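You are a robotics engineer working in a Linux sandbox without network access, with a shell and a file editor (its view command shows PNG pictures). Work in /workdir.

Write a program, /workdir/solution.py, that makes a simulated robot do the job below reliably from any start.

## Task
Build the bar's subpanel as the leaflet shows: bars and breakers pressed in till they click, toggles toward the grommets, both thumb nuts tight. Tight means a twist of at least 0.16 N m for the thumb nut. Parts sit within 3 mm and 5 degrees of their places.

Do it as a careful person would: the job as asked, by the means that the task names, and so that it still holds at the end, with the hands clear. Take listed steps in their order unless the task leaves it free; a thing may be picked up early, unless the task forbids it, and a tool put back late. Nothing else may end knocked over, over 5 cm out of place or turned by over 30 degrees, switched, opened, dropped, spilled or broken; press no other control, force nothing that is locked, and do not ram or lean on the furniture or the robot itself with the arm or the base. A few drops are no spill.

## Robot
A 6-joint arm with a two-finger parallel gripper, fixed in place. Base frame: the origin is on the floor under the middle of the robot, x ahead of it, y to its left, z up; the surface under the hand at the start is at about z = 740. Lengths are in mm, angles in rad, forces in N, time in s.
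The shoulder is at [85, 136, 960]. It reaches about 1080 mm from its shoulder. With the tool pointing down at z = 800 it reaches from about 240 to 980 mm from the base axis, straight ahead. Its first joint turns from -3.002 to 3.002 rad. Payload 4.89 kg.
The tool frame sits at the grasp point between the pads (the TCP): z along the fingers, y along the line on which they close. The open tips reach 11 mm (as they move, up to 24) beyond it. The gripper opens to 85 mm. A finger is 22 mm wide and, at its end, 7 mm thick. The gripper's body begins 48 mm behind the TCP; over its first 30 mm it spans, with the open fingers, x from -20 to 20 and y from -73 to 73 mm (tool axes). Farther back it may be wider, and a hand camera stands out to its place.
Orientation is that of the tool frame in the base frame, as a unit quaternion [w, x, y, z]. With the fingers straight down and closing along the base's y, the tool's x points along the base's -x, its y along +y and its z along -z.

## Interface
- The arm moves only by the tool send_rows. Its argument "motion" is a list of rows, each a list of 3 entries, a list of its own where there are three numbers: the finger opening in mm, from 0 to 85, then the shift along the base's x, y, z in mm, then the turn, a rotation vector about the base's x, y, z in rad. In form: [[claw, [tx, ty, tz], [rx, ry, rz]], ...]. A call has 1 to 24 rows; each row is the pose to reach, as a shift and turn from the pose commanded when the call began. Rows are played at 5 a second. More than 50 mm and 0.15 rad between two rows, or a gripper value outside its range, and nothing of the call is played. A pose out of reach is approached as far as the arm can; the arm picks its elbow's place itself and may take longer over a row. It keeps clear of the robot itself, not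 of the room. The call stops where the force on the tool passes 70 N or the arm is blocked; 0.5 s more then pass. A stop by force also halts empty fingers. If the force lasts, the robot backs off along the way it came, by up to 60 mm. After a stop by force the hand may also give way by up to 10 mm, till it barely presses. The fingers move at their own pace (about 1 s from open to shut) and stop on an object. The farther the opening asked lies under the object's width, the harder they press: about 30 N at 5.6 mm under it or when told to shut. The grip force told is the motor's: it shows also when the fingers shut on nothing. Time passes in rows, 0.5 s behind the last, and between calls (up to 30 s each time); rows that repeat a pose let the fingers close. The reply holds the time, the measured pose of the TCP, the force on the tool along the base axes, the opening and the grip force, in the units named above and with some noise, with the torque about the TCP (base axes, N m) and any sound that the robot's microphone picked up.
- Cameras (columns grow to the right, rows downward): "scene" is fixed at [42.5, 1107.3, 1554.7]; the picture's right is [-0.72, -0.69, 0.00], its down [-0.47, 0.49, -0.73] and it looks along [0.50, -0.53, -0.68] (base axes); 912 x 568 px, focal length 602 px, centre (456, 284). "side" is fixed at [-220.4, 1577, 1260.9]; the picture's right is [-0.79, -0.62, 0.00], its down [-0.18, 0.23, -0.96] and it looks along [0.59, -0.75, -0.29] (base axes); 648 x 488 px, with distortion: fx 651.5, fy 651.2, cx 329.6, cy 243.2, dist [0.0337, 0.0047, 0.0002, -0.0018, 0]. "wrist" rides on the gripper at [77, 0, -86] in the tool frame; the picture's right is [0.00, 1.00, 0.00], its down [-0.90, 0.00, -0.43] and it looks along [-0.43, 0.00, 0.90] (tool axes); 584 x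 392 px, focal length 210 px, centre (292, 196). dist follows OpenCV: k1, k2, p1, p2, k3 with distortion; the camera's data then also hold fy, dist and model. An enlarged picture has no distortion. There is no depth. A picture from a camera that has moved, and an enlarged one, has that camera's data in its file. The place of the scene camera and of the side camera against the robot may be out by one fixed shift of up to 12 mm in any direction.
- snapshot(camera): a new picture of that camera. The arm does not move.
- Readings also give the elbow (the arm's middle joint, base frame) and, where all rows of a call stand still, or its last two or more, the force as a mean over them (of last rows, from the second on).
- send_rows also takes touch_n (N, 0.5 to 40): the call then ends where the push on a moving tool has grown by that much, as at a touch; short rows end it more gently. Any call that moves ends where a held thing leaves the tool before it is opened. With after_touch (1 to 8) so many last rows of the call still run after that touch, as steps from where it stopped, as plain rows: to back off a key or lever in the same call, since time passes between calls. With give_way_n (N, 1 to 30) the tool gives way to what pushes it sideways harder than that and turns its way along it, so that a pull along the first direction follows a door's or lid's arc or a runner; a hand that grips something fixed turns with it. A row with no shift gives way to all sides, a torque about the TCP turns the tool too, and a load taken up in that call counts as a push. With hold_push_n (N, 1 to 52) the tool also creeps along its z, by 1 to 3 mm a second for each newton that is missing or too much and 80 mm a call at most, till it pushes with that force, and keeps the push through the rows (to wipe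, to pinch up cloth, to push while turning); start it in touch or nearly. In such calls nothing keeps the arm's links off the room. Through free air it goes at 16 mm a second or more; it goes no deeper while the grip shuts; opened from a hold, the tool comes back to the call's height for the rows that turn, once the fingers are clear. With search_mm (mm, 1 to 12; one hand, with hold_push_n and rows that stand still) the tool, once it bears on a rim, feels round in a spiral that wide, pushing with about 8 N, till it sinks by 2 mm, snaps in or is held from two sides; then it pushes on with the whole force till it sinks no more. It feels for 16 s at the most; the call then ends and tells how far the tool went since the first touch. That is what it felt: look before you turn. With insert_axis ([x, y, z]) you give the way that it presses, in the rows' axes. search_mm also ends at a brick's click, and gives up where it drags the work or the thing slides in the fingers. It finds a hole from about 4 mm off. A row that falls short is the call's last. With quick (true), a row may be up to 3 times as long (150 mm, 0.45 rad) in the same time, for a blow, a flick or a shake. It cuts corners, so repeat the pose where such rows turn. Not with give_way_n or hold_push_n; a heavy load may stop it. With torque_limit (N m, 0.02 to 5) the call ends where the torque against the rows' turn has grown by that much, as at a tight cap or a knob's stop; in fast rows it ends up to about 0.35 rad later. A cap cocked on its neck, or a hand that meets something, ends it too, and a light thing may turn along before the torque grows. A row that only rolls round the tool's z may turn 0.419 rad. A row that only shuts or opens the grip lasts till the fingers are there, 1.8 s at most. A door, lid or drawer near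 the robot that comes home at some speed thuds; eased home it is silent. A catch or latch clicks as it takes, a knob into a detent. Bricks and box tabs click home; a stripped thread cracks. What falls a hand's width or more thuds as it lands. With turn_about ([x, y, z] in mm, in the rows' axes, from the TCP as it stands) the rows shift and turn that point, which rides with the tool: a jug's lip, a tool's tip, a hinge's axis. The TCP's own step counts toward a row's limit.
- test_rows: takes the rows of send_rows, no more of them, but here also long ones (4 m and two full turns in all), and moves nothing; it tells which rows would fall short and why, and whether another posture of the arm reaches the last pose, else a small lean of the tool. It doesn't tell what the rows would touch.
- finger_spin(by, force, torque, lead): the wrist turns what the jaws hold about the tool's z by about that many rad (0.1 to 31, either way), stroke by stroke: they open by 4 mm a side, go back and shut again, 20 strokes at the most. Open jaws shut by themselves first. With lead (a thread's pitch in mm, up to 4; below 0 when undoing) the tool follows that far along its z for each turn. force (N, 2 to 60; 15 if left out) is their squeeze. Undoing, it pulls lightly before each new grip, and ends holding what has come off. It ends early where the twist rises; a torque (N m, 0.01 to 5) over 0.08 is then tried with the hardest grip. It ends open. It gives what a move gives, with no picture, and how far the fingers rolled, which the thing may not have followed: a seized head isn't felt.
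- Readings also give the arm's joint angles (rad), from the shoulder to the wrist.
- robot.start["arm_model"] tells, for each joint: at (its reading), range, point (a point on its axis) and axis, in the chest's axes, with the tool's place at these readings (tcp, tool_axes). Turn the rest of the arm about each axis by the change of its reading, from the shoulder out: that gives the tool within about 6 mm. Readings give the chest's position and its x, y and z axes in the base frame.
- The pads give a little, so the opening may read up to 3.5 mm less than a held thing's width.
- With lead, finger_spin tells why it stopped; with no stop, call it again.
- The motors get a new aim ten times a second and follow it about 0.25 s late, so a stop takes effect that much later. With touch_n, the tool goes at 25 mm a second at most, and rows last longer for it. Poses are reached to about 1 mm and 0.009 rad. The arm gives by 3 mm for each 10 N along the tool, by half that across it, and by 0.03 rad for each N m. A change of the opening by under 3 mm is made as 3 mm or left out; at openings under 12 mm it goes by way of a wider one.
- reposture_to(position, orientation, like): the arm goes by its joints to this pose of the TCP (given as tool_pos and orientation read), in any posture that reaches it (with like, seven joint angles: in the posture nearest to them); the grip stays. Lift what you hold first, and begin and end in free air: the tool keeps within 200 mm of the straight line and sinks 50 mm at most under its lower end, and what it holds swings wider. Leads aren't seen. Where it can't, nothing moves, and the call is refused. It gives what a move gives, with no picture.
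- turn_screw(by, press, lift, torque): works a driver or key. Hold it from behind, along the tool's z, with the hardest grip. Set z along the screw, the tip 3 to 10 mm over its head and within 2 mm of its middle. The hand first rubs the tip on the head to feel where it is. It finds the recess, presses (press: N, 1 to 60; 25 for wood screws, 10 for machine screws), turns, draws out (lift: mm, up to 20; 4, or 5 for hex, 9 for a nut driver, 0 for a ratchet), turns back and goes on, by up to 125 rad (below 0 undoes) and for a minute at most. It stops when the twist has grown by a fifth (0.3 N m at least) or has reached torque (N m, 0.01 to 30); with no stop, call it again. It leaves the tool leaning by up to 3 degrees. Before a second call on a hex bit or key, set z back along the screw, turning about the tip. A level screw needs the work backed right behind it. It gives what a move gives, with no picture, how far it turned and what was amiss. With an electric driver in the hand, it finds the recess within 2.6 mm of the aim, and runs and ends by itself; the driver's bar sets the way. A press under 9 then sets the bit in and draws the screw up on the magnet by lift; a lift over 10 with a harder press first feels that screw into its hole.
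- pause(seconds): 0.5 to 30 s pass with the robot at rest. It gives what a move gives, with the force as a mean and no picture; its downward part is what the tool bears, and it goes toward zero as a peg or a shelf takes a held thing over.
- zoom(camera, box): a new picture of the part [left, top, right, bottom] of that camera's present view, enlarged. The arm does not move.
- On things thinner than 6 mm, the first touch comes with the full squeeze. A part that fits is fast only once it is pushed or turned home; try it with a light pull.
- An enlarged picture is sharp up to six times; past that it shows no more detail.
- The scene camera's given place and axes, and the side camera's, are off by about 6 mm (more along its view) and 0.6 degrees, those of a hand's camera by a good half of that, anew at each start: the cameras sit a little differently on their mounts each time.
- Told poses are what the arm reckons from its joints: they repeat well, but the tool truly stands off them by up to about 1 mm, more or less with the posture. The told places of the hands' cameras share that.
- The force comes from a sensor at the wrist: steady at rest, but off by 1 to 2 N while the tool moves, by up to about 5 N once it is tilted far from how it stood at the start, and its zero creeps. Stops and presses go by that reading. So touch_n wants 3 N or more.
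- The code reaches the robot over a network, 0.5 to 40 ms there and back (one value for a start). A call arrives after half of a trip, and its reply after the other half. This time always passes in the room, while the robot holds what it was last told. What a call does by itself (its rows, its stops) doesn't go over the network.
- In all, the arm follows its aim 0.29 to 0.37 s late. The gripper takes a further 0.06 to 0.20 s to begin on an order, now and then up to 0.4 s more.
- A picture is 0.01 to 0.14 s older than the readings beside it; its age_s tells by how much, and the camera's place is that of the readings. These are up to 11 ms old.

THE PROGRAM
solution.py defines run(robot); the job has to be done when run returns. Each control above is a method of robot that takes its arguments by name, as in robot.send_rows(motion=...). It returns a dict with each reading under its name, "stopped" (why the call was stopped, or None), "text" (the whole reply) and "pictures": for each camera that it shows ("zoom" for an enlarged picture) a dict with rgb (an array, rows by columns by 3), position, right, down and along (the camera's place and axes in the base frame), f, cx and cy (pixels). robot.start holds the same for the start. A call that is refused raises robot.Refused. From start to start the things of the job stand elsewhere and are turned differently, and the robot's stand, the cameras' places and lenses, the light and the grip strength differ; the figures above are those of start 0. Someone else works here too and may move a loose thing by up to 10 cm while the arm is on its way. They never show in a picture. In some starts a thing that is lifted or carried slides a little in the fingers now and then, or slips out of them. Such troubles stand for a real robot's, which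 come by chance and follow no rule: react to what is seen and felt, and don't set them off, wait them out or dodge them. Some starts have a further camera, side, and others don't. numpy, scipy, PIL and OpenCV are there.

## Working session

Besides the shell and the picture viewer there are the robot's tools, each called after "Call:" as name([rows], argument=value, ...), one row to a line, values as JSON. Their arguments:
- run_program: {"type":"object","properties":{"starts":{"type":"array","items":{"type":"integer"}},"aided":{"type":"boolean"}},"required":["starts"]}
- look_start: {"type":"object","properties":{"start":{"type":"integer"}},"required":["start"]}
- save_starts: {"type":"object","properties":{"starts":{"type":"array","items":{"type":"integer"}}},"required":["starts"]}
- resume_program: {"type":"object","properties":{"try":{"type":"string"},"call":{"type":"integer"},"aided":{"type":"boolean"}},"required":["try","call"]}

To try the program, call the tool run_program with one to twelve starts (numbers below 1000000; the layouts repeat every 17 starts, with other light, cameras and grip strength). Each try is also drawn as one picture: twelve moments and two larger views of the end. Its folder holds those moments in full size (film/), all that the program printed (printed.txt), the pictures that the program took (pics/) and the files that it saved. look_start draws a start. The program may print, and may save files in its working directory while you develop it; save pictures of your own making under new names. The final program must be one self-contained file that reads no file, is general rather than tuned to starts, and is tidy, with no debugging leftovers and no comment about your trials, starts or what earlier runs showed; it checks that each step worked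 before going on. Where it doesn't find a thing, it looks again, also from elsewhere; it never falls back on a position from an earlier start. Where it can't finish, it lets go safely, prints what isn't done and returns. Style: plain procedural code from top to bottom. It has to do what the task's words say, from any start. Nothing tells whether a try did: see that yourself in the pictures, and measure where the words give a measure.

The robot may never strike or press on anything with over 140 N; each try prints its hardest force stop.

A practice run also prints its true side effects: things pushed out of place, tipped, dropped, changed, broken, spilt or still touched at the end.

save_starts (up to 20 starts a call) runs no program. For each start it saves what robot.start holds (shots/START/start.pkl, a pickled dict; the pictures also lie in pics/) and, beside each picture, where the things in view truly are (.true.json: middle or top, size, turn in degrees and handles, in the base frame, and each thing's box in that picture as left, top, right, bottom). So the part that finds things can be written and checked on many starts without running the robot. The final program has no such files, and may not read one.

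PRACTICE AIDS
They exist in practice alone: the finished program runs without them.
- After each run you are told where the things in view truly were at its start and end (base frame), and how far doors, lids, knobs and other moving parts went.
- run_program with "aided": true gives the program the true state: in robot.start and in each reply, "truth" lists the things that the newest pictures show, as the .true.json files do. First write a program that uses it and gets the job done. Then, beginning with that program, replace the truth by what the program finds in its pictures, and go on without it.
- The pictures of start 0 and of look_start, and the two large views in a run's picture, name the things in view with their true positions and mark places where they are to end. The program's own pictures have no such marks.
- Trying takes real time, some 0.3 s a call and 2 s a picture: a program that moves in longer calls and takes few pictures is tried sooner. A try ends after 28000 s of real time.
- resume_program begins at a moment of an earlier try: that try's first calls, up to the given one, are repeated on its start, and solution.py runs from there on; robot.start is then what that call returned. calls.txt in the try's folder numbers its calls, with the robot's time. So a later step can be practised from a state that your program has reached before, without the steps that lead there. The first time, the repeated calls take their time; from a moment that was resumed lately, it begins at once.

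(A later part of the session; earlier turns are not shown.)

Call:
run_program(starts=[27,20,32,26,29,21,22,30])

```text
start 27: the program ran to its end; ended at 1725 s after 823 calls; force stops 0; side effects: none; picture: runs/013_start27/film.png
truly, at the start (base frame, mm): cable grommet middle [834.0, -558.0, 755.0], turned -52.0 degrees; cable grommet middle [608.0, -321.0, 755.0], turned -164.0 degrees; subpanel cover middle [952.0, -470.0, 762.0], turned -86.0 degrees; main breaker middle [523.0, -362.0, 765.0], turned -38.0 degrees; red breaker middle [535.0, -466.0, 774.0], turned -3.0 degrees; blue breaker middle [355.0, -455.0, 752.0], turned 25.0 degrees; yellow breaker middle [463.0, -555.0, 752.0], turned -109.0 degrees; blue breaker middle [400.0, -726.0, 752.0], turned -81.0 degrees; red breaker middle [328.0, -340.0, 752.0], turned 146.0 degrees; neutral bar middle [420.0, -389.0, 746.0], turned -84.0 degrees; ground bar middle [635.0, -403.0, 746.0], turned -42.0 degrees; thumb nut middle [783.0, -308.0, 751.0], turned -73.0 degrees; thumb nut middle [751.0, -394.0, 751.0], turned 176.0 degrees; black plug middle [217.0, -370.0, 746.0], turned 180.0 degrees; yellow plug middle [137.0, -405.0, 746.0], turned 180.0 degrees
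truly, at the end (base frame, mm): cable grommet middle [625.0, -437.0, 781.0], turned -180.0 degrees; cable grommet middle [725.0, -437.0, 781.0], turned 0.0 degrees; subpanel cover middle [674.0, -515.0, 806.0], turned 0.0 degrees; main breaker middle [738.0, -515.0, 786.0], turned 180.0 degrees; red breaker middle [700.0, -515.0, 786.0], turned -180.0 degrees; blue breaker middle [675.0, -515.0, 786.0], turned -180.0 degrees; yellow breaker middle [649.0, -515.0, 786.0], turned 180.0 degrees; blue breaker middle [624.0, -515.0, 786.0], turned 180.0 degrees; red breaker middle [599.0, -515.0, 786.0], turned -180.0 degrees; neutral bar middle [725.0, -575.0, 783.0], turned 180.0 degrees; ground bar middle [625.0, -575.0, 783.0], turned 180.0 degrees; thumb nut middle [777.0, -515.0, 816.0], turned 9.0 degrees; thumb nut middle [573.0, -515.0, 816.0], turned 43.0 degrees; subpanel leaflet middle [700.0, -741.0, 873.0], turned -177.0 degrees; green plug middle [227.0, -602.0, 746.0], turned 180.0 degrees; black plug middle [217.0, -370.0, 746.0], turned 180.0 degrees
The subpanel is built.

start 20: the program ran to its end; ended at 1774 s after 734 calls; force stops 0; side effects: none; picture: runs/013_start20/film.png
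truly, at the start (base frame, mm): cable grommet middle [594.0, -623.0, 755.0], turned 27.0 degrees; cable grommet middle [424.0, -512.0, 755.0], turned -25.0 degrees; subpanel cover middle [927.0, -404.0, 762.0], turned 84.0 degrees; main breaker middle [267.0, -335.0, 765.0], turned -169.0 degrees; red breaker middle [345.0, -414.0, 752.0], turned 47.0 degrees; blue breaker middle [468.0, -585.0, 752.0], turned -164.0 degrees; yellow breaker middle [316.0, -582.0, 752.0], turned 39.0 degrees; blue breaker middle [470.0, -367.0, 752.0], turned -159.0 degrees; red breaker middle [273.0, -475.0, 752.0], turned -144.0 degrees; neutral bar middle [766.0, -375.0, 746.0], turned 157.0 degrees; ground bar middle [693.0, -383.0, 746.0], turned -161.0 degrees; thumb nut middle [377.0, -302.0, 751.0], turned -90.0 degrees; thumb nut middle [478.0, -501.0, 752.0], turned -35.0 degrees; wiring chart middle [-70.0, -744.0, 873.0], turned 180.0 degrees; red plug middle [67.0, -575.0, 746.0], turned -180.0 degrees; blue plug middle [122.0, -629.0, 746.0], turned -180.0 degrees
truly, at the end (base frame, mm): cable grommet middle [575.0, -436.0, 781.0], turned 180.0 degrees; cable grommet middle [675.0, -437.0, 781.0], turned 0.0 degrees; subpanel cover middle [625.0, -515.0, 806.0], turned 180.0 degrees; main breaker middle [688.0, -515.0, 786.0], turned -180.0 degrees; red breaker middle [650.0, -515.0, 786.0], turned -180.0 degrees; blue breaker middle [574.0, -515.0, 786.0], turned -180.0 degrees; yellow breaker middle [600.0, -515.0, 786.0], turned 180.0 degrees; blue breaker middle [625.0, -515.0, 786.0], turned -180.0 degrees; red breaker middle [549.0, -515.0, 786.0], turned -180.0 degrees; neutral bar middle [675.0, -575.0, 783.0], turned 180.0 degrees; ground bar middle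 [575.0, -575.0, 783.0], turned -180.0 degrees; thumb nut middle [727.0, -515.0, 816.0], turned -143.0 degrees; thumb nut middle [523.0, -515.0, 816.0], turned -95.0 degrees; subpanel leaflet middle [625.0, -749.0, 873.0], turned 180.0 degrees; green plug middle [177.0, -602.0, 746.0], turned 180.0 degrees; black plug middle [167.0, -370.0, 746.0], turned -180.0 degrees
The subpanel is built.

start 32: the program did not end by itself; ended at 83 s after 84 calls; force stops 0; side effects: none; picture: runs/013_start32/film.png
truly, at the start (base frame, mm): cable grommet middle [807.0, -99.0, 755.0], turned -26.0 degrees; cable grommet middle [904.0, -104.0, 755.0], turned 178.0 degrees; subpanel cover middle [1069.0, 262.0, 762.0], turned -71.0 degrees; main breaker middle [679.0, -147.0, 765.0], turned -30.0 degrees; red breaker middle [622.0, -192.0, 774.0], turned 44.0 degrees; blue breaker middle [791.0, 115.0, 752.0], turned 174.0 degrees; yellow breaker middle [778.0, -260.0, 752.0], turned -42.0 degrees; blue breaker middle [726.0, -24.0, 752.0], turned 29.0 degrees; red breaker middle [586.0, -6.0, 752.0], turned 59.0 degrees; neutral bar middle [716.0, 166.0, 746.0], turned -25.0 degrees; ground bar middle [701.0, 71.0, 746.0], turned -131.0 degrees; thumb nut middle [572.0, -101.0, 751.0], turned -68.0 degrees; thumb nut middle [857.0, 239.0, 751.0], turned 33.0 degrees; black plug middle [486.0, -179.0, 746.0], turned -135.0 degrees; yellow plug middle [454.0, -260.0, 746.0], turned -135.0 degrees; green plug middle [657.0, -336.0, 746.0], turned -135.0 degrees
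truly, at the end (base frame, mm): cable grommet middle [807.0, -99.0, 755.0], turned -26.0 degrees; cable grommet middle [904.0, -104.0, 755.0], turned 178.0 degrees; subpanel cover middle [1069.0, 262.0, 762.0], turned -71.0 degrees; main breaker middle [679.0, -147.0, 765.0], turned -30.0 degrees; red breaker middle [622.0, -192.0, 774.0], turned 44.0 degrees; blue breaker middle [791.0, 115.0, 752.0], turned 174.0 degrees; yellow breaker middle [778.0, -260.0, 752.0], turned -42.0 degrees; blue breaker middle [726.0, -24.0, 752.0], turned 29.0 degrees; red breaker middle [586.0, -6.0, 752.0], turned 59.0 degrees; neutral bar middle [716.0, 166.0, 746.0], turned -25.0 degrees; ground bar middle [701.0, 71.0, 746.0], turned -131.0 degrees; thumb nut middle [572.0, -101.0, 751.0], turned -68.0 degrees; thumb nut middle [857.0, 239.0, 751.0], turned 33.0 degrees

start 26: the program did not end by itself; ended at 113 s after 85 calls; force stops 0; side effects: none; picture: runs/013_start26/film.png
truly, at the start (base frame, mm): cable grommet middle [763.0, -124.0, 755.0], turned -42.0 degrees; cable grommet middle [973.0, -106.0, 755.0], turned 59.0 degrees; subpanel cover middle [1083.0, 185.0, 762.0], turned 114.0 degrees; main breaker middle [733.0, -31.0, 765.0], turned -167.0 degrees; red breaker middle [649.0, -93.0, 752.0], turned 26.0 degrees; blue breaker middle [763.0, -232.0, 752.0], turned 58.0 degrees; yellow breaker middle [596.0, -203.0, 752.0], turned 98.0 degrees; blue breaker middle [736.0, -357.0, 752.0], turned 138.0 degrees; red breaker middle [605.0, -28.0, 752.0], turned -30.0 degrees; neutral bar middle [781.0, 133.0, 746.0], turned 121.0 degrees; ground bar middle [670.0, 44.0, 746.0], turned 38.0 degrees; thumb nut middle [858.0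, 154.0, 751.0], turned -44.0 degrees; thumb nut middle [669.0, -272.0, 751.0], turned 99.0 degrees; black plug middle [486.0, -250.0, 746.0], turned -135.0 degrees; yellow plug middle [454.0, -331.0, 746.0], turned -135.0 degrees; green plug middle [657.0, -407.0, 746.0], turned -135.0 degrees
truly, at the end (base frame, mm): cable grommet middle [763.0, -124.0, 755.0], turned -42.0 degrees; cable grommet middle [973.0, -106.0, 755.0], turned 59.0 degrees; subpanel cover middle [1083.0, 185.0, 762.0], turned 114.0 degrees; main breaker middle [733.0, -31.0, 765.0], turned -167.0 degrees; red breaker middle [649.0, -93.0, 752.0], turned 26.0 degrees; blue breaker middle [763.0, -232.0, 752.0], turned 58.0 degrees; yellow breaker middle [596.0, -203.0, 752.0], turned 98.0 degrees; blue breaker middle [736.0, -357.0, 752.0], turned 138.0 degrees; red breaker middle [605.0, -28.0, 752.0], turned -30.0 degrees; neutral bar middle [781.0, 133.0, 746.0], turned 121.0 degrees; ground bar middle [670.0, 44.0, 746.0], turned 38.0 degrees; thumb nut middle [858.0, 154.0, 751.0], turned -44.0 degrees; thumb nut middle [669.0, -272.0, 751.0], turned 99.0 degrees; green plug middle [657.0, -407.0, 746.0], turned -135.0 degrees; black plug middle [486.0, -250.0, 746.0], turned -135.0 degrees; blue plug middle [637.0, -465.0, 746.0], turned -135.0 degrees

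start 29: the program did not end by itself; ended at 83 s after 83 calls; force stops 0; side effects: none; picture: runs/013_start29/film.png
truly, at the start (base frame, mm): cable grommet middle [701.0, -398.0, 755.0], turned 46.0 degrees; cable grommet middle [710.0, -237.0, 755.0], turned -158.0 degrees; subpanel cover middle [419.0, -556.0, 762.0], turned 127.0 degrees; main breaker middle [805.0, -335.0, 765.0], turned -104.0 degrees; red breaker middle [927.0, -142.0, 752.0], turned 162.0 degrees; blue breaker middle [641.0, -175.0, 752.0], turned -105.0 degrees; yellow breaker middle [788.0, -29.0, 752.0], turned -12.0 degrees; blue breaker middle [786.0, -178.0, 752.0], turned 120.0 degrees; red breaker middle [688.0, -107.0, 752.0], turned -136.0 degrees; neutral bar middle [864.0, -229.0, 746.0], turned 67.0 degrees; ground bar middle [750.0, -381.0, 746.0], turned 120.0 degrees; thumb nut middle [710.0, -474.0, 751.0], turned -107.0 degrees; thumb nut middle [435.0, -383.0, 751.0], turned -11.0 degrees; cover rest middle [419.0, -556.0, 746.0], turned 37.0 degrees; subpanel leaflet middle [408.0, -160.0, 873.0], turned 45.0 degrees
truly, at the end (base frame, mm): cable grommet middle [701.0, -398.0, 755.0], turned 46.0 degrees; cable grommet middle [710.0, -237.0, 755.0], turned -158.0 degrees; subpanel cover middle [419.0, -556.0, 762.0], turned 127.0 degrees; main breaker middle [805.0, -335.0, 765.0], turned -104.0 degrees; red breaker middle [927.0, -142.0, 752.0], turned 162.0 degrees; blue breaker middle [641.0, -175.0, 752.0], turned -105.0 degrees; yellow breaker middle [788.0, -29.0, 752.0], turned -12.0 degrees; blue breaker middle [786.0, -178.0, 752.0], turned 120.0 degrees; red breaker middle [688.0, -107.0, 752.0], turned -136.0 degrees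; neutral bar middle [864.0, -229.0, 746.0], turned 67.0 degrees; ground bar middle [750.0, -381.0, 746.0], turned 120.0 degrees; thumb nut middle [710.0, -474.0, 751.0], turned -107.0 degrees; thumb nut middle [435.0, -383.0, 751.0], turned -11.0 degrees; cover rest middle [419.0, -556.0, 746.0], turned 37.0 degrees

start 21: the program did not end by itself; ended at 83 s after 84 calls; force stops 0; side effects: none; picture: runs/013_start21/film.png
truly, at the start (base frame, mm): cable grommet middle [533.0, -402.0, 755.0], turned 76.0 degrees; cable grommet middle [468.0, -371.0, 755.0], turned 26.0 degrees; subpanel cover middle [845.0, -140.0, 762.0], turned -15.0 degrees; main breaker middle [706.0, -554.0, 765.0], turned 38.0 degrees; red breaker middle [588.0, -554.0, 752.0], turned 75.0 degrees; blue breaker middle [410.0, -454.0, 752.0], turned -70.0 degrees; yellow breaker middle [588.0, -348.0, 752.0], turned -124.0 degrees; blue breaker middle [461.0, -574.0, 752.0], turned 55.0 degrees; red breaker middle [640.0, -657.0, 752.0], turned 127.0 degrees; neutral bar middle [603.0, -471.0, 746.0], turned 149.0 degrees; ground bar middle [670.0, -220.0, 746.0], turned 41.0 degrees; thumb nut middle [775.0, -519.0, 750.0], turned -96.0 degrees; thumb nut middle [690.0, -299.0, 751.0], turned -176.0 degrees
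truly, at the end (base frame, mm): cable grommet middle [533.0, -402.0, 755.0], turned 76.0 degrees; cable grommet middle [468.0, -371.0, 755.0], turned 26.0 degrees; subpanel cover middle [845.0, -140.0, 762.0], turned -15.0 degrees; main breaker middle [706.0, -554.0, 765.0], turned 38.0 degrees; red breaker middle [588.0, -554.0, 752.0], turned 75.0 degrees; blue breaker middle [410.0, -454.0, 752.0], turned -70.0 degrees; yellow breaker middle [588.0, -348.0, 752.0], turned -124.0 degrees; blue breaker middle [461.0, -574.0, 752.0], turned 55.0 degrees; red breaker middle [640.0, -657.0, 752.0], turned 127.0 degrees; neutral bar middle [603.0, -471.0, 746.0], turned 149.0 degrees; ground bar middle [670.0, -220.0, 746.0], turned 41.0 degrees; thumb nut middle [775.0, -519.0, 750.0], turned -96.0 degrees; thumb nut middle [690.0, -299.0, 751.0], turned -176.0 degrees; cover rest middle [885.0, -125.0, 746.0], turned -128.0 degrees

start 22: the program ran to its end; ended at 1036 s after 524 calls; force stops 0; side effects: none; picture: runs/013_start22/film.png
truly, at the start (base frame, mm): cable grommet middle [824.0, -303.0, 755.0], turned 27.0 degrees; cable grommet middle [629.0, -351.0, 755.0], turned 98.0 degrees; subpanel cover middle [974.0, -453.0, 762.0], turned 104.0 degrees; main breaker middle [461.0, -430.0, 765.0], turned 25.0 degrees; red breaker middle [359.0, -343.0, 752.0], turned -107.0 degrees; blue breaker middle [567.0, -586.0, 752.0], turned -153.0 degrees; yellow breaker middle [421.0, -671.0, 752.0], turned 143.0 degrees; blue breaker middle [719.0, -331.0, 774.0], turned 14.0 degrees; red breaker middle [437.0, -539.0, 774.0], turned -163.0 degrees; neutral bar middle [557.0, -411.0, 746.0], turned 76.0 degrees; ground bar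 middle [664.0, -397.0, 746.0], turned 172.0 degrees; thumb nut middle [785.0, -406.0, 751.0], turned -119.0 degrees; thumb nut middle [612.0, -305.0, 751.0], turned 177.0 degrees; yellow plug middle [187.0, -405.0, 746.0], turned -180.0 degrees; red plug middle [167.0, -575.0, 746.0], turned -180.0 degrees; wiring chart middle [30.0, -744.0, 873.0], turned 180.0 degrees
truly, at the end (base frame, mm): cable grommet middle [824.0, -303.0, 755.0], turned 27.0 degrees; cable grommet middle [629.0, -351.0, 755.0], turned 98.0 degrees; subpanel cover middle [974.0, -453.0, 762.0], turned 104.0 degrees; main breaker middle [788.0, -515.0, 786.0], turned 179.0 degrees; red breaker middle [315.0, -647.0, 752.0], turned 161.0 degrees; blue breaker middle [674.0, -515.0, 786.0], turned -180.0 degrees; yellow breaker middle [700.0, -515.0, 786.0], turned -180.0 degrees; blue breaker middle [725.0, -515.0, 786.0], turned 180.0 degrees; red breaker middle [750.0, -515.0, 786.0], turned -180.0 degrees; neutral bar middle [775.0, -575.0, 783.0], turned 0.0 degrees; ground bar middle [675.0, -575.0, 783.0], turned 180.0 degrees; thumb nut middle [785.0, -406.0, 751.0], turned -119.0 degrees; thumb nut middle [612.0, -305.0, 751.0], turned 177.0 degrees; yellow plug middle [187.0, -405.0, 746.0], turned -180.0 degrees; black plug middle [267.0, -370.0, 746.0], turned -180.0 degrees; red plug middle [167.0, -575.0, 746.0], turned -180.0 degrees
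Stopped: the arm did not get where it was sent
Not done: red breaker, grommet, grommet, cover, thumb nut, thumb nut

start 30: the program did not end by itself; ended at 746 s after 407 calls; force stops 0; side effects: none; picture: runs/013_start30/film.png
truly, at the start (base frame, mm): cable grommet middle [619.0, 775.0, 755.0], turned -17.0 degrees; cable grommet middle [428.0, 479.0, 755.0], turned 98.0 degrees; subpanel cover middle [604.0, 893.0, 762.0], turned 5.0 degrees; main breaker middle [448.0, 554.0, 765.0], turned -165.0 degrees; red breaker middle [464.0, 341.0, 752.0], turned -61.0 degrees; blue breaker middle [728.0, 275.0, 752.0], turned 116.0 degrees; yellow breaker middle [482.0, 259.0, 752.0], turned -74.0 degrees; blue breaker middle [421.0, 411.0, 752.0], turned 126.0 degrees; red breaker middle [682.0, 399.0, 752.0], turned 116.0 degrees; neutral bar middle [481.0, 691.0, 746.0], turned 48.0 degrees; ground bar middle [484.0, 746.0, 746.0], turned -6.0 degrees; thumb nut middle [547.0, 466.0, 751.0], turned 152.0 degrees; thumb nut middle [574.0, 365.0, 751.0], turned -172.0 degrees; black plug middle [470.0, 167.0, 746.0], turned -90.0 degrees; yellow plug middle [505.0, 87.0, 746.0], turned -90.0 degrees
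truly, at the end (base frame, mm): cable grommet middle [619.0, 775.0, 755.0], turned -17.0 degrees; cable grommet middle [428.0, 479.0, 755.0], turned 98.0 degrees; subpanel cover middle [604.0, 893.0, 762.0], turned 5.0 degrees; main breaker middle [615.0, 689.0, 786.0], turned -90.0 degrees; red breaker middle [464.0, 341.0, 752.0], turned -61.0 degrees; blue breaker middle [728.0, 275.0, 752.0], turned 116.0 degrees; yellow breaker middle [615.0, 600.0, 786.0], turned -90.0 degrees; blue breaker middle [615.0, 625.0, 786.0], turned -90.0 degrees; red breaker middle [615.0, 650.0, 786.0], turned -90.0 degrees; neutral bar middle [675.0, 675.0, 783.0], turned 90.0 degrees; ground bar middle [675.0, 575.0, 783.0], turned 90.0 degrees; thumb nut middle [547.0, 466.0, 751.0], turned 152.0 degrees; thumb nut middle [574.0, 365.0, 751.0], turned -172.0 degrees; subpanel leaflet middle [845.0, 589.0, 873.0], turned -91.0 degrees; cover rest middle [604.0, 893.0, 746.0], turned -85.0 degrees; green plug middle [702.0, 177.0, 746.0], turned -90.0 degrees
```

```bash
cd /workdir && free -m && nproc && ls && ls runs | tail -30 && wc -l src/*.py
```

```text
               total        used        free      shared  buff/cache   available
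Mem:            3984         348        3592          13         264        3635
Swap:              0           0           0
2
build.sh
pics
runs
shots
solution.py
src
start0
w
008_start22
008_start23
008_start24
008_start25
008_start26
008_start27
008_start28
008_start29
009_start17
009_start30
009_start31
009_start32
009_start33
010_start21
010_start29
010_start30
010_start32
010_start33
011_start24
012_start20
012_start24
012_start27
013_start20
013_start21
013_start22
013_start26
013_start27
013_start29
013_start30
013_start32
   20 src/0_head.py
   46 src/a_geom.py
  139 src/b_shapes.py
  120 src/c_edges.py
  103 src/d_boxes.py
  239 src/e_search.py
  163 src/f_arm.py
  118 src/g_travel.py
   84 src/h_survey.py
  137 src/i_parts.py
  100 src/j_overview.py
  206 src/k_plan.py
  107 src/l_hands.py
  186 src/m_fit.py
  101 src/n_again.py
   82 src/o_job.py
 1951 total
```

```bash
cd /workdir && for s in 32 26 29 21 30; do echo "== $s"; ls runs/013_start$s | head -30 | tr '\n' ' '; echo; tail -5 runs/013_start$s/printed.txt; tail -8 runs/013_start$s/log.txt; tail -3 runs/013_start$s/calls.txt; done
```

```text
== 32
calls.txt film film.png log.txt pics printed.txt solution.py 
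4s enclosure 0.54
83s found red breaker (0.81 0.64)
83s found blue breaker (0.77 0.71)
83s found yellow breaker (0.79)
83s found grommet (0.7 0.64)
83s found cover (0.59)
83s found main breaker (0.62)
82 81.8 s zoom
83 83.0 s send_rows
84 83.0 s zoom
== 26
calls.txt film film.png log.txt pics printed.txt solution.py 
4s enclosure 0.57
83s found red breaker (0.82 0.78)
83s found blue breaker (0.81 0.81)
83s found yellow breaker (0.83)
83s found grommet (0.71 0.63)
83s found cover (0.62 0.38)
83s found main breaker (0.65)
83 83.1 s send_rows
84 83.1 s zoom
85 113.1 s send_rows
== 29
calls.txt film film.png log.txt pics printed.txt solution.py state.pkl 
83s found red breaker (0.84 0.81)
83s found blue breaker (0.83 0.75)
83s found yellow breaker (0.83)
83s found grommet (0.71 0.67)
83s found cover (0.61)
83s found main breaker (0.8)
83s found thumb nut (0.72 0.66)
83s found bar (0.67 0.64 0.49 0.42)
81 82.0 s zoom
82 83.2 s send_rows
83 83.2 s zoom
== 21
calls.txt film film.png log.txt pics printed.txt solution.py 
4s enclosure 0.56
83s found red breaker (0.83 0.81)
83s found blue breaker (0.86 0.79)
83s found yellow breaker (0.74)
83s found grommet (0.74 0.65)
82 82.0 s zoom
83 83.2 s send_rows
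84 83.2 s zoom
== 30
calls.txt film film.png log.txt pics printed.txt s001_153.jpg s002_168.jpg s003_193.jpg s004_216.jpg s005_236.jpg s006_249.jpg s007_249.jpg s008_253.jpg s009_253.jpg s010_274.jpg s011_274.jpg s012_291.jpg s013_291.jpg s014_304.jpg s015_321.jpg s016_338.jpg s017_357.jpg s018_372.jpg s019_384.jpg s020_384.jpg s021_388.jpg s022_388.jpg s023_406.jpg s024_406.jpg 
730s box 0.83 0.4 (0.2 0 0.6 -0 -0 0)
739s feel dz 0.66 dxy (-0.09 0.61) F (0.5 -0.3 0.7) gap 43.9 stopped in row 18: the force on the tool c
741s HEARD snap (heard: snap)
741s push dz -0.54 dxy (0.21 0.21) F (-1.88 -2.61 12.47) gap 43.9 None
742s eased dz -0.54 dxy (0.11 0.21) F (0.21 -0.55 2.7) gap 43.9 None
746s box 0.84 0.45 (0.7 -0.2 0.6 -0 -0 0)
746s inspect yellow breaker 0.77 (25.21 -0.15 13.04) 1.09
746s SECURE yellow breaker 0.24 1.44 1.26 True
405 744.9 s send_rows
406 746.4 s send_rows
407 746.5 s zoom
```

```bash
cd /workdir && cat src/0_head.py src/a_geom.py src/b_shapes.py src/c_edges.py
```

```text
"""Builds the bar's subpanel: bars, breakers, grommets, cover and thumb nuts, in the leaflet's order.

Every thing is a small model of blocks and rods that is fitted to the hand camera's pictures.
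Parts that lie on their side are first stood up on a free spot of the bench. Each part is then
taken from above, measured in the hand, put in its place and checked there.
Lengths are in mm, forces in N; a pose is a 4 x 4 matrix in the robot's base frame.
"""
from types import SimpleNamespace

import cv2
import numpy as np
from scipy import ndimage
from scipy.spatial.transform import Rotation

S = SimpleNamespace()
UP = np.array([0.0, 0.0, 1.0])


class Trouble(Exception):
    """A step did not work out as planned."""
# ---------------------------------------------------------------- frames


def rot(axis, degrees):
    return Rotation.from_euler(axis, degrees, degrees=True).as_matrix()


def frame(R=None, p=(0, 0, 0)):
    T = np.eye(4)
    if R is not None:
        T[:3, :3] = R
    T[:3, 3] = p
    return T


def inv(T):
    return frame(T[:3, :3].T, -T[:3, :3].T @ T[:3, 3])


def apply(T, points):
    return np.asarray(points, float) @ T[:3, :3].T + T[:3, 3]


def shifted(T, by):
    return frame(T[:3, :3], T[:3, 3] + by)


def nudged(T, step):
    """T moved in its own axes by a shift and a rotation vector."""
    return T @ frame(Rotation.from_rotvec(step[3:]).as_matrix(), step[:3])


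def turn_of(R):
    return Rotation.from_matrix(R[:3, :3]).as_rotvec()


def angle_between(A, B):
    return np.degrees(np.linalg.norm(turn_of(A[:3, :3].T @ B[:3, :3])))


def unit(v):
    return v / (np.linalg.norm(v, axis=-1, keepdims=True) + 1e-12)


def heading(v):
    return np.degrees(np.arctan2(v[1], v[0]))
# ---------------------------------------------------------------- the things of the job

NOTHING, BLACK, GREY, RED, BLUE, YELLOW, WHITE, ORANGE, BRASS, METAL, COPPER, DIM = range(12)
BRIGHTNESS = np.array([0.85, 0.2, 0.6, 0.5, 0.45, 0.75, 0.95, 0.5, 0.8, 0.9, 0.75, 0.35])


def block(x, y, z, paint):
    """A row of centre, half sizes, round axis (-1 for none) and paint. A single number spans -n to n."""
    spans = np.array([(-s, s) if np.isscalar(s) else s for s in (x, y, z)], float)
    return [*spans.mean(1), *np.abs(spans[:, 1] - spans[:, 0]) / 2, -1, paint]


def rod(centre, radius, half_length, axis, paint):
    return [*centre, *np.where(np.arange(3) == axis, half_length, radius), axis, paint]


def enclosure_solids():
    """x runs to the right and y to the back, seen from the wall with the grommet notches."""
    solids = [block(115, (77.1, 80), (0, 55), GREY), block(113, 78, (0, 3), DIM),
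              block(37.7, (-80, -77.1), (0, 55), GREY), block(115, (-80, -77.1), (0, 29), GREY),
              block(91.5, 38, (0, 10.7), BLACK), block(88.2, (9.8, 30.2), (0, 11.6), COPPER)]
    for s in (-1, 1):
        solids += [block((s * 112.1, s * 115), 80, (0, 55), GREY),
                   block((s * 62.4, s * 115), (-80, -77.1), (0, 55), GREY),
                   block((s * 95.2, s * 113), 8.9, (0, 54.8), GREY),
                   block((s * 115, s * 137), 10, (0, 3), GREY),
                   block((s * 20.2, s * 79.9), (52.6, 67.6), (0, 33.1), BLACK),
                   block(91.5, (s * 38, s * 40.5), (0, 18), BLACK),
                   rod((s * 102, 0, 60), 3, 9.6, 2, METAL)]
        solids += [rod((s * 50 + k * 19, 60.1, 32), 2, 10.4, 2, BLACK) for k in (-1, 1)]
    return solids + [block((k * 25.4 - 1, k * 25.4 + 1), (13.1, 26.9), (0, 22.9), COPPER) for k in range(-3, 4)]


def breaker_solids(half, toggle, cap):
    """The toggle is toward -y, the slot for the stab under +y."""
    return [block(half, 35.85, (0, 42.3), BLACK), block(half - 0.1, 21.7, (41, 58.2), cap),
            block(toggle, (-16.7, -9.3), (57, 68.2), BLACK),
            rod((0, -28, 7.6), 2.2, half + 0.1, 0, METAL), rod((0, 28, 33.7), 2.2, half + 0.1, 0, METAL)]


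def bar_solids():
    return ([block(26.8, 6.6, (0, 14.2), METAL)]
            + [rod((k * 9, 0, 6.5), 2.1, 6.65, 1, BLACK) for k in (-1, 0, 1)]
            + [rod((k * 9, 0, 13), 3.4, 3.6, 2, METAL) for k in (-1, 0, 1)]
            + [rod((k * 19, 0, 7.1), 2.5, 7.15, 2, BLACK) for k in (-1, 1)])


def grommet_solids():
    return [block(15.6, (2.3, 7.9), (0, 29), ORANGE), block(15.6, (-7.9, -2.3), (0, 29), ORANGE),
            block(11.2, 2.4, (3.4, 29), ORANGE), rod((0, 0, 15.3), 8, 7.95, 1, BLACK)]


def nut_solids():
    return [rod((0, 0, 11), 8.9, 11, 2, BRASS), rod((0, 0, 27.5), 12, 5.5, 2, BRASS),
            rod((0, 0, 16.5), 3.2, 16.55, 2, BLACK)]


def cover_solids():
    solids = []
    for s in (-1, 1):
        solids += [block(21.2, (s * 50.6, s * 57.4), (2, 20.5), BLACK), block(114.8, (s * 23.2, s * 79.9), (0, 3), GREY),
                   block((s * 89.7, s * 114.8), 23.2, (0, 3), GREY), rod((s * 102, 0, 1.5), 3.8, 1.55, 2, BLACK)]
    return solids


def resting(solids, R):
    """The pose in which the solids, turned by R, rest on the level z = 0 with their middle over the origin."""
    solids = np.array(solids, float)
    down = np.abs(R[2]) * solids[:, 3:6]
    drop = down.sum(1)
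    for m in np.flatnonzero(solids[:, 6] >= 0):
        along = down[m, int(solids[m, 6])]
        drop[m] = along + np.sqrt(max(0, (down[m] ** 2).sum() - along ** 2))
    middle = R @ ((solids[:, :3] - solids[:, 3:6]).min(0) + (solids[:, :3] + solids[:, 3:6]).max(0)) / 2
    return frame(R, [-middle[0], -middle[1], -(solids[:, :3] @ R[2] - drop).min()])


def grip(axis, x, y, z, floor=None, fits=False, liking=0):
    """Two opposite faces of a block, across the axis. The pads stay above floor; fits marks a grip for the assembly."""
    shape = np.array(block(x, y, z, NOTHING))
    return dict(axis=axis, centre=shape[:3], half=shape[3:6], width=2 * shape[3 + axis], floor=floor, fits=fits, liking=liking)


def kind_of(solids, mark, usual, unusual=(), grips=(), alike=1, **assembly):
    """A kind of thing: its solids, the ways in which it can rest, its grips and the number of turns that look alike.

    The mark gives it away: a paint (NOTHING for dark dots), the paint around it, its height and its width.
    For the assembly: at hover above its place it is above all its neighbours, at entry it is still free, and
    below seat it has found its way in. It is pushed in the grip with push; the finger tips may press on its spot.
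    """
    solids = np.array(solids, float)
    low, high = (solids[:, :3] - solids[:, 3:6]).min(0), (solids[:, :3] + solids[:, 3:6]).max(0)
    return dict(solids=solids, mark=mark, middle=(low + high) / 2, radius=np.linalg.norm(high - low) / 2,
                usual=[resting(solids, R) for R in usual], unusual=[resting(solids, R) for R in unusual],
                grips=grips, alike=alike, looks={}, grasps={}, **assembly)


def breaker_kind(half, toggle, cap):
    return kind_of(breaker_solids(half, toggle, cap), (BLACK, WHITE, 45, 35) if cap == WHITE else (cap, BLACK, 25, 18),
                   [rot("y", 90), rot("y", -90), np.eye(3)], [rot("x", 90), rot("x", -90)],
                   [grip(1, half, 21.7, (42.3, 58.2), 43.3, True), grip(1, half, 35.85, (0, 42.3), liking=0.2),
                    grip(2, half, (-2, 20), (0, 58.2)), grip(0, half, 30, (10, 55))],
                   hover=78, entry=16, seat=4, push=34, spot=(0, 8, 58.2), clicks=True)


KINDS = {
    "enclosure": kind_of(enclosure_solids(), None, [np.eye(3)]),
    "red breaker": breaker_kind(12, 5.5, RED),
    "blue breaker": breaker_kind(12, 5.5, BLUE),
    "yellow breaker": breaker_kind(12, 5.5, YELLOW),
    "grommet": kind_of(grommet_solids(), (ORANGE, ORANGE, 20, 14), [np.eye(3), rot("x", 90)], [rot("y", 90), rot("x", 180)],
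                       [grip(1, 12, 7.9, (9, 29), 9, True), grip(0, 15.6, 7.9, (0, 29)), grip(2, 12, 7.9, (0, 29)),
                        grip(1, 15.6, 7.9, (0, 29))],
                       alike=2, hover=45, entry=34, seat=3, push=8, spot=(0, 0, 29), clicks=False),
    "cover": kind_of(cover_solids(), (YELLOW, GREY, 15, 14), [np.eye(3)], [],
                     [grip(axis, 21.2, (s * 50.6, s * 57.4), (3, 20.5), 4.5, True, axis) for axis in (1, 0) for s in (-1, 1)],
                     alike=2, hover=40, entry=28, seat=3, push=2, spot=None, clicks=False),
    "main breaker": breaker_kind(24.8, 19, WHITE),
    "thumb nut": kind_of(nut_solids(), (BRASS, BRASS, 15, 16), [rot("x", 82.2), np.eye(3)], [rot("x", 180)],
                         [grip(0, 12, 1, (22, 33), 23.5, True), grip(0, 12, 1, (22, 33)),
                          grip(0, 8.9, 1, (2, 20), liking=-0.3), grip(2, 8, 8, (0, 33), liking=-0.3)],
                         alike=12, hover=35, entry=17, seat=9.3, push=2, spot=None, clicks=False),
    "bar": kind_of(bar_solids(), (NOTHING, METAL, 13, 24), [rot("x", 90), np.eye(3)], [rot("x", 180), rot("y", 90)],
                   [grip(0, 26.8, 6.6, (0, 14.2), 2, True), grip(0, 26.8, 6.6, (0, 14.2)), grip(1, 12, 6.6, (0, 14.2)),
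                    grip(2, 12, 6.6, (0, 16.6))],
                   alike=2, hover=42, entry=14, seat=5, push=10, spot=(0, 0, 16.6), clicks=True),
}
KINDS["cover"]["usual"].insert(0, shifted(KINDS["cover"]["usual"][0], 12 * UP))  # on its wooden rest

# The leaflet's steps: each part with its place in the enclosure. The silver bar goes left, the brass one right.
STEPS = [
    ("bar", (-50, 60.1, 33.1)), ("bar", (50, 60.1, 33.1)),
    ("main breaker", (-63.5, 0, 11.6)),
    ("red breaker", (-25.4, 0, 11.6)), ("blue breaker", (0, 0, 11.6)), ("yellow breaker", (25.4, 0, 11.6)),
    ("blue breaker", (50.8, 0, 11.6)), ("red breaker", (76.2, 0, 11.6)),
    ("grommet", (-50, -78.55, 25.6)), ("grommet", (50, -78.55, 25.6)),
    ("cover", (0, 0, 55)),
    ("thumb nut", (-102, 0, 58)), ("thumb nut", (102, 0, 58)),
]
# ---------------------------------------------------------------- fitting shapes to pictures


def cast(solids, eye, rays):
    """The first hit of each ray: its distance, the solid's number (-1 for none) and the normal."""
    origin = eye - solids[:, :3]
    half, round_axis = solids[:, 3:6], solids[:, 6].astype(int)
    rays = np.where(np.abs(rays) < 1e-9, 1e-9, rays)
    mid, span = -origin / rays[:, None], half / np.abs(rays[:, None])
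    near, far = mid - span, mid + span
    for m in np.flatnonzero(round_axis >= 0):
        cross = [k for k in range(3) if k != round_axis[m]]
        o, d = origin[m, cross], rays[:, cross]
        a, b = (d * d).sum(1), d @ o
        disc = b * b - a * (o @ o - half[m, cross[0]] ** 2)
        root = np.sqrt(np.maximum(disc, 0))
        near[:, m, cross] = np.where(disc > 0, (-b - root) / a, 1e9)[:, None]
        far[:, m, cross] = ((-b + root) / a)[:, None]
    enter = near.max(2)
    enter[(enter > far.min(2)) | (enter < 0)] = 1e9
    which = enter.argmin(1)
    rows = np.arange(len(rays))
    depth, face = enter[rows, which], near[rows, which].argmax(1)
    normal = np.zeros_like(rays)
    normal[rows, face] = -np.sign(rays[rows, face])
    curved = (round_axis[which] >= 0) & (face != round_axis[which]) & (depth < 1e9)
    radial = origin[which[curved]] + rays[curved] * depth[curved, None]
    radial[np.arange(len(radial)), round_axis[which[curved]]] = 0
    normal[curved] = unit(radial)
    return depth, np.where(depth < 1e9, which, -1), normal


def outline(solids, eye, step):
    """Points along the solids' edges and round sides, with their directions and solids."""
    points, tangents, owners = [], [], []
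    axes = np.eye(3)
    for m, solid in enumerate(solids):
        centre, half, round_axis = solid[:3], solid[3:6], int(solid[6])
        local = eye - centre
        for k in range(3) if round_axis < 0 else [round_axis]:
            i, j = (k + 1) % 3, (k + 2) % 3
            if round_axis < 0:
                offsets = [a * half[i] * axes[i] + b * half[j] * axes[j] for a in (-1, 1) for b in (-1, 1)
                           if a * local[i] > half[i] or b * local[j] > half[j]]
            else:
                toward = np.arctan2(local[j], local[i])
                spread = np.arccos(min(1, half[i] / (np.hypot(local[i], local[j]) + 1e-9)))
                offsets = [half[i] * (np.cos(a) * axes[i] + np.sin(a) * axes[j])
                           for a in (toward - spread, toward + spread)]
                a = np.linspace(0, 2 * np.pi, max(8, int(6.3 * half[i] / step)), endpoint=False)[:, None] + 0.2
                for end in (-1, 1) if half[k] > 0.3 else (np.sign(local[k]),):
                    points.append(centre + end * half[k] * axes[k] + half[i] * (np.cos(a) * axes[i] + np.sin(a) * axes[j]))
                    tangents.append(np.cos(a) * axes[j] - np.sin(a) * axes[i])
                    owners += [m] * len(a)
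            if half[k] < 2.1:
                continue
            count = max(1, int(2 * (half[k] - 1) / step))
            run = ((np.arange(count) + 0.5) / count * 2 - 1)[:, None] * (half[k] - 1) * axes[k]
            for offset in offsets:
                points.append(centre + offset + run)
                tangents.append(np.tile(axes[k], (count, 1)))
                owners += [m] * count
    return np.vstack(points), np.vstack(tangents), np.array(owners)


def seen_edges(solids, eye, up, step):
    """The edge points that show from eye, with the step in brightness expected across each."""
    points, tangents, owners = outline(solids, eye, step)
    reach = np.linalg.norm(points - eye, axis=1)
    across = unit(np.cross(points - eye, tangents))
    sides = [cast(solids, eye, unit(points + s * 0.35 * across - eye)) for s in (-1, 1)]
    (d0, m0, n0), (d1, m1, n1) = sides
    paint = [np.where(m < 0, NOTHING, solids[m, 7]).astype(int) for m in (m0, m1)]
    differs = (paint[0] != paint[1]) | ((n0 * n1).sum(1) < 0.7) | (np.abs(d0 - d1) > 4)
    keep = differs & (np.minimum(d0, d1) > reach - np.where(solids[owners, 6] < 0, 2.5, 4)) & ((m0 == owners) | (m1 == owners))
    shade = [BRIGHTNESS[p] * np.where(p == NOTHING, 1, 0.6 + 0.4 * (n @ up)) for p, n in zip(paint, (n0, n1))]
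    return points[keep], tangents[keep], owners[keep], (shade[1] - shade[0])[keep], (np.maximum(d0, d1) > 1e8)[keep]


def project(view, points):
    local = apply(inv(view["pose"]), points)
    return local[..., :2] / np.maximum(local[..., 2:], 1e-3) * view["f"] + view["centre"]


def sample(image, pixels):
    flat = pixels.reshape(-1, pixels.shape[-2], 2).astype(np.float32)
    values = cv2.remap(image, flat, None, cv2.INTER_LINEAR, borderMode=cv2.BORDER_REPLICATE)
    return values.reshape(pixels.shape[:-1] + image.shape[2:])


def in_picture(view, pixels, margin=3):
    height, width = view["tone"].shape[:2]
    return ((pixels > margin) & (pixels < [width - 1 - margin, height - 1 - margin])).all(-1)


def match_edges(view, points, tangents, contrast, window):
    """Looks across each edge point, window mm to either side, for the picture's edge.

    Gives the edge's pixel, its normal, its strength and the pixels per mm there.
    """
    pixels = project(view, points)
    along = unit(project(view, points + 0.5 * tangents) - pixels)
    normal = np.stack([-along[:, 1], along[:, 0]], 1)
    scale = view["f"] / np.maximum(apply(inv(view["pose"]), points)[:, 2], 1)
    count = int(np.clip(2 * window * np.median(scale), 4, 90))
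    steps = np.arange(-count - 2, count + 3) * 0.5
    line = pixels[:, None] + steps[:, None] * normal[:, None]
    profile = sum(sample(view["tone"], line + s * along[:, None]) for s in (-1.5, 0, 1.5)) / 3
    slope = profile[:, 2:] - profile[:, :-2]
    grey = slope.mean(2)
    strength = np.sqrt(grey ** 2 + 2 * ((slope - grey[..., None]) ** 2).mean(2))
    against = (np.abs(contrast) > 0.15)[:, None] & (grey * contrast[:, None] < 0)
    strength = strength * np.where(against, 0.3, 1)
    inner = strength[:, 1:-1]
    peaks = np.where((inner >= strength[:, :-2]) & (inner >= strength[:, 2:]), inner, 0)
    best = (np.sqrt(peaks) * np.exp(-0.6 * (steps[2:-2] / steps[-3]) ** 2)).argmax(1)
    rows = np.arange(len(points))
    a, b, c = (strength[rows, best + k] for k in range(3))
    offset = steps[2:-2][best] + 0.25 * np.clip((a - c) / np.minimum(a - 2 * b + c, -1e-6), -1, 1)
    return pixels + offset[:, None] * normal, normal, peaks[rows, best] * in_picture(view, pixels), scale
```

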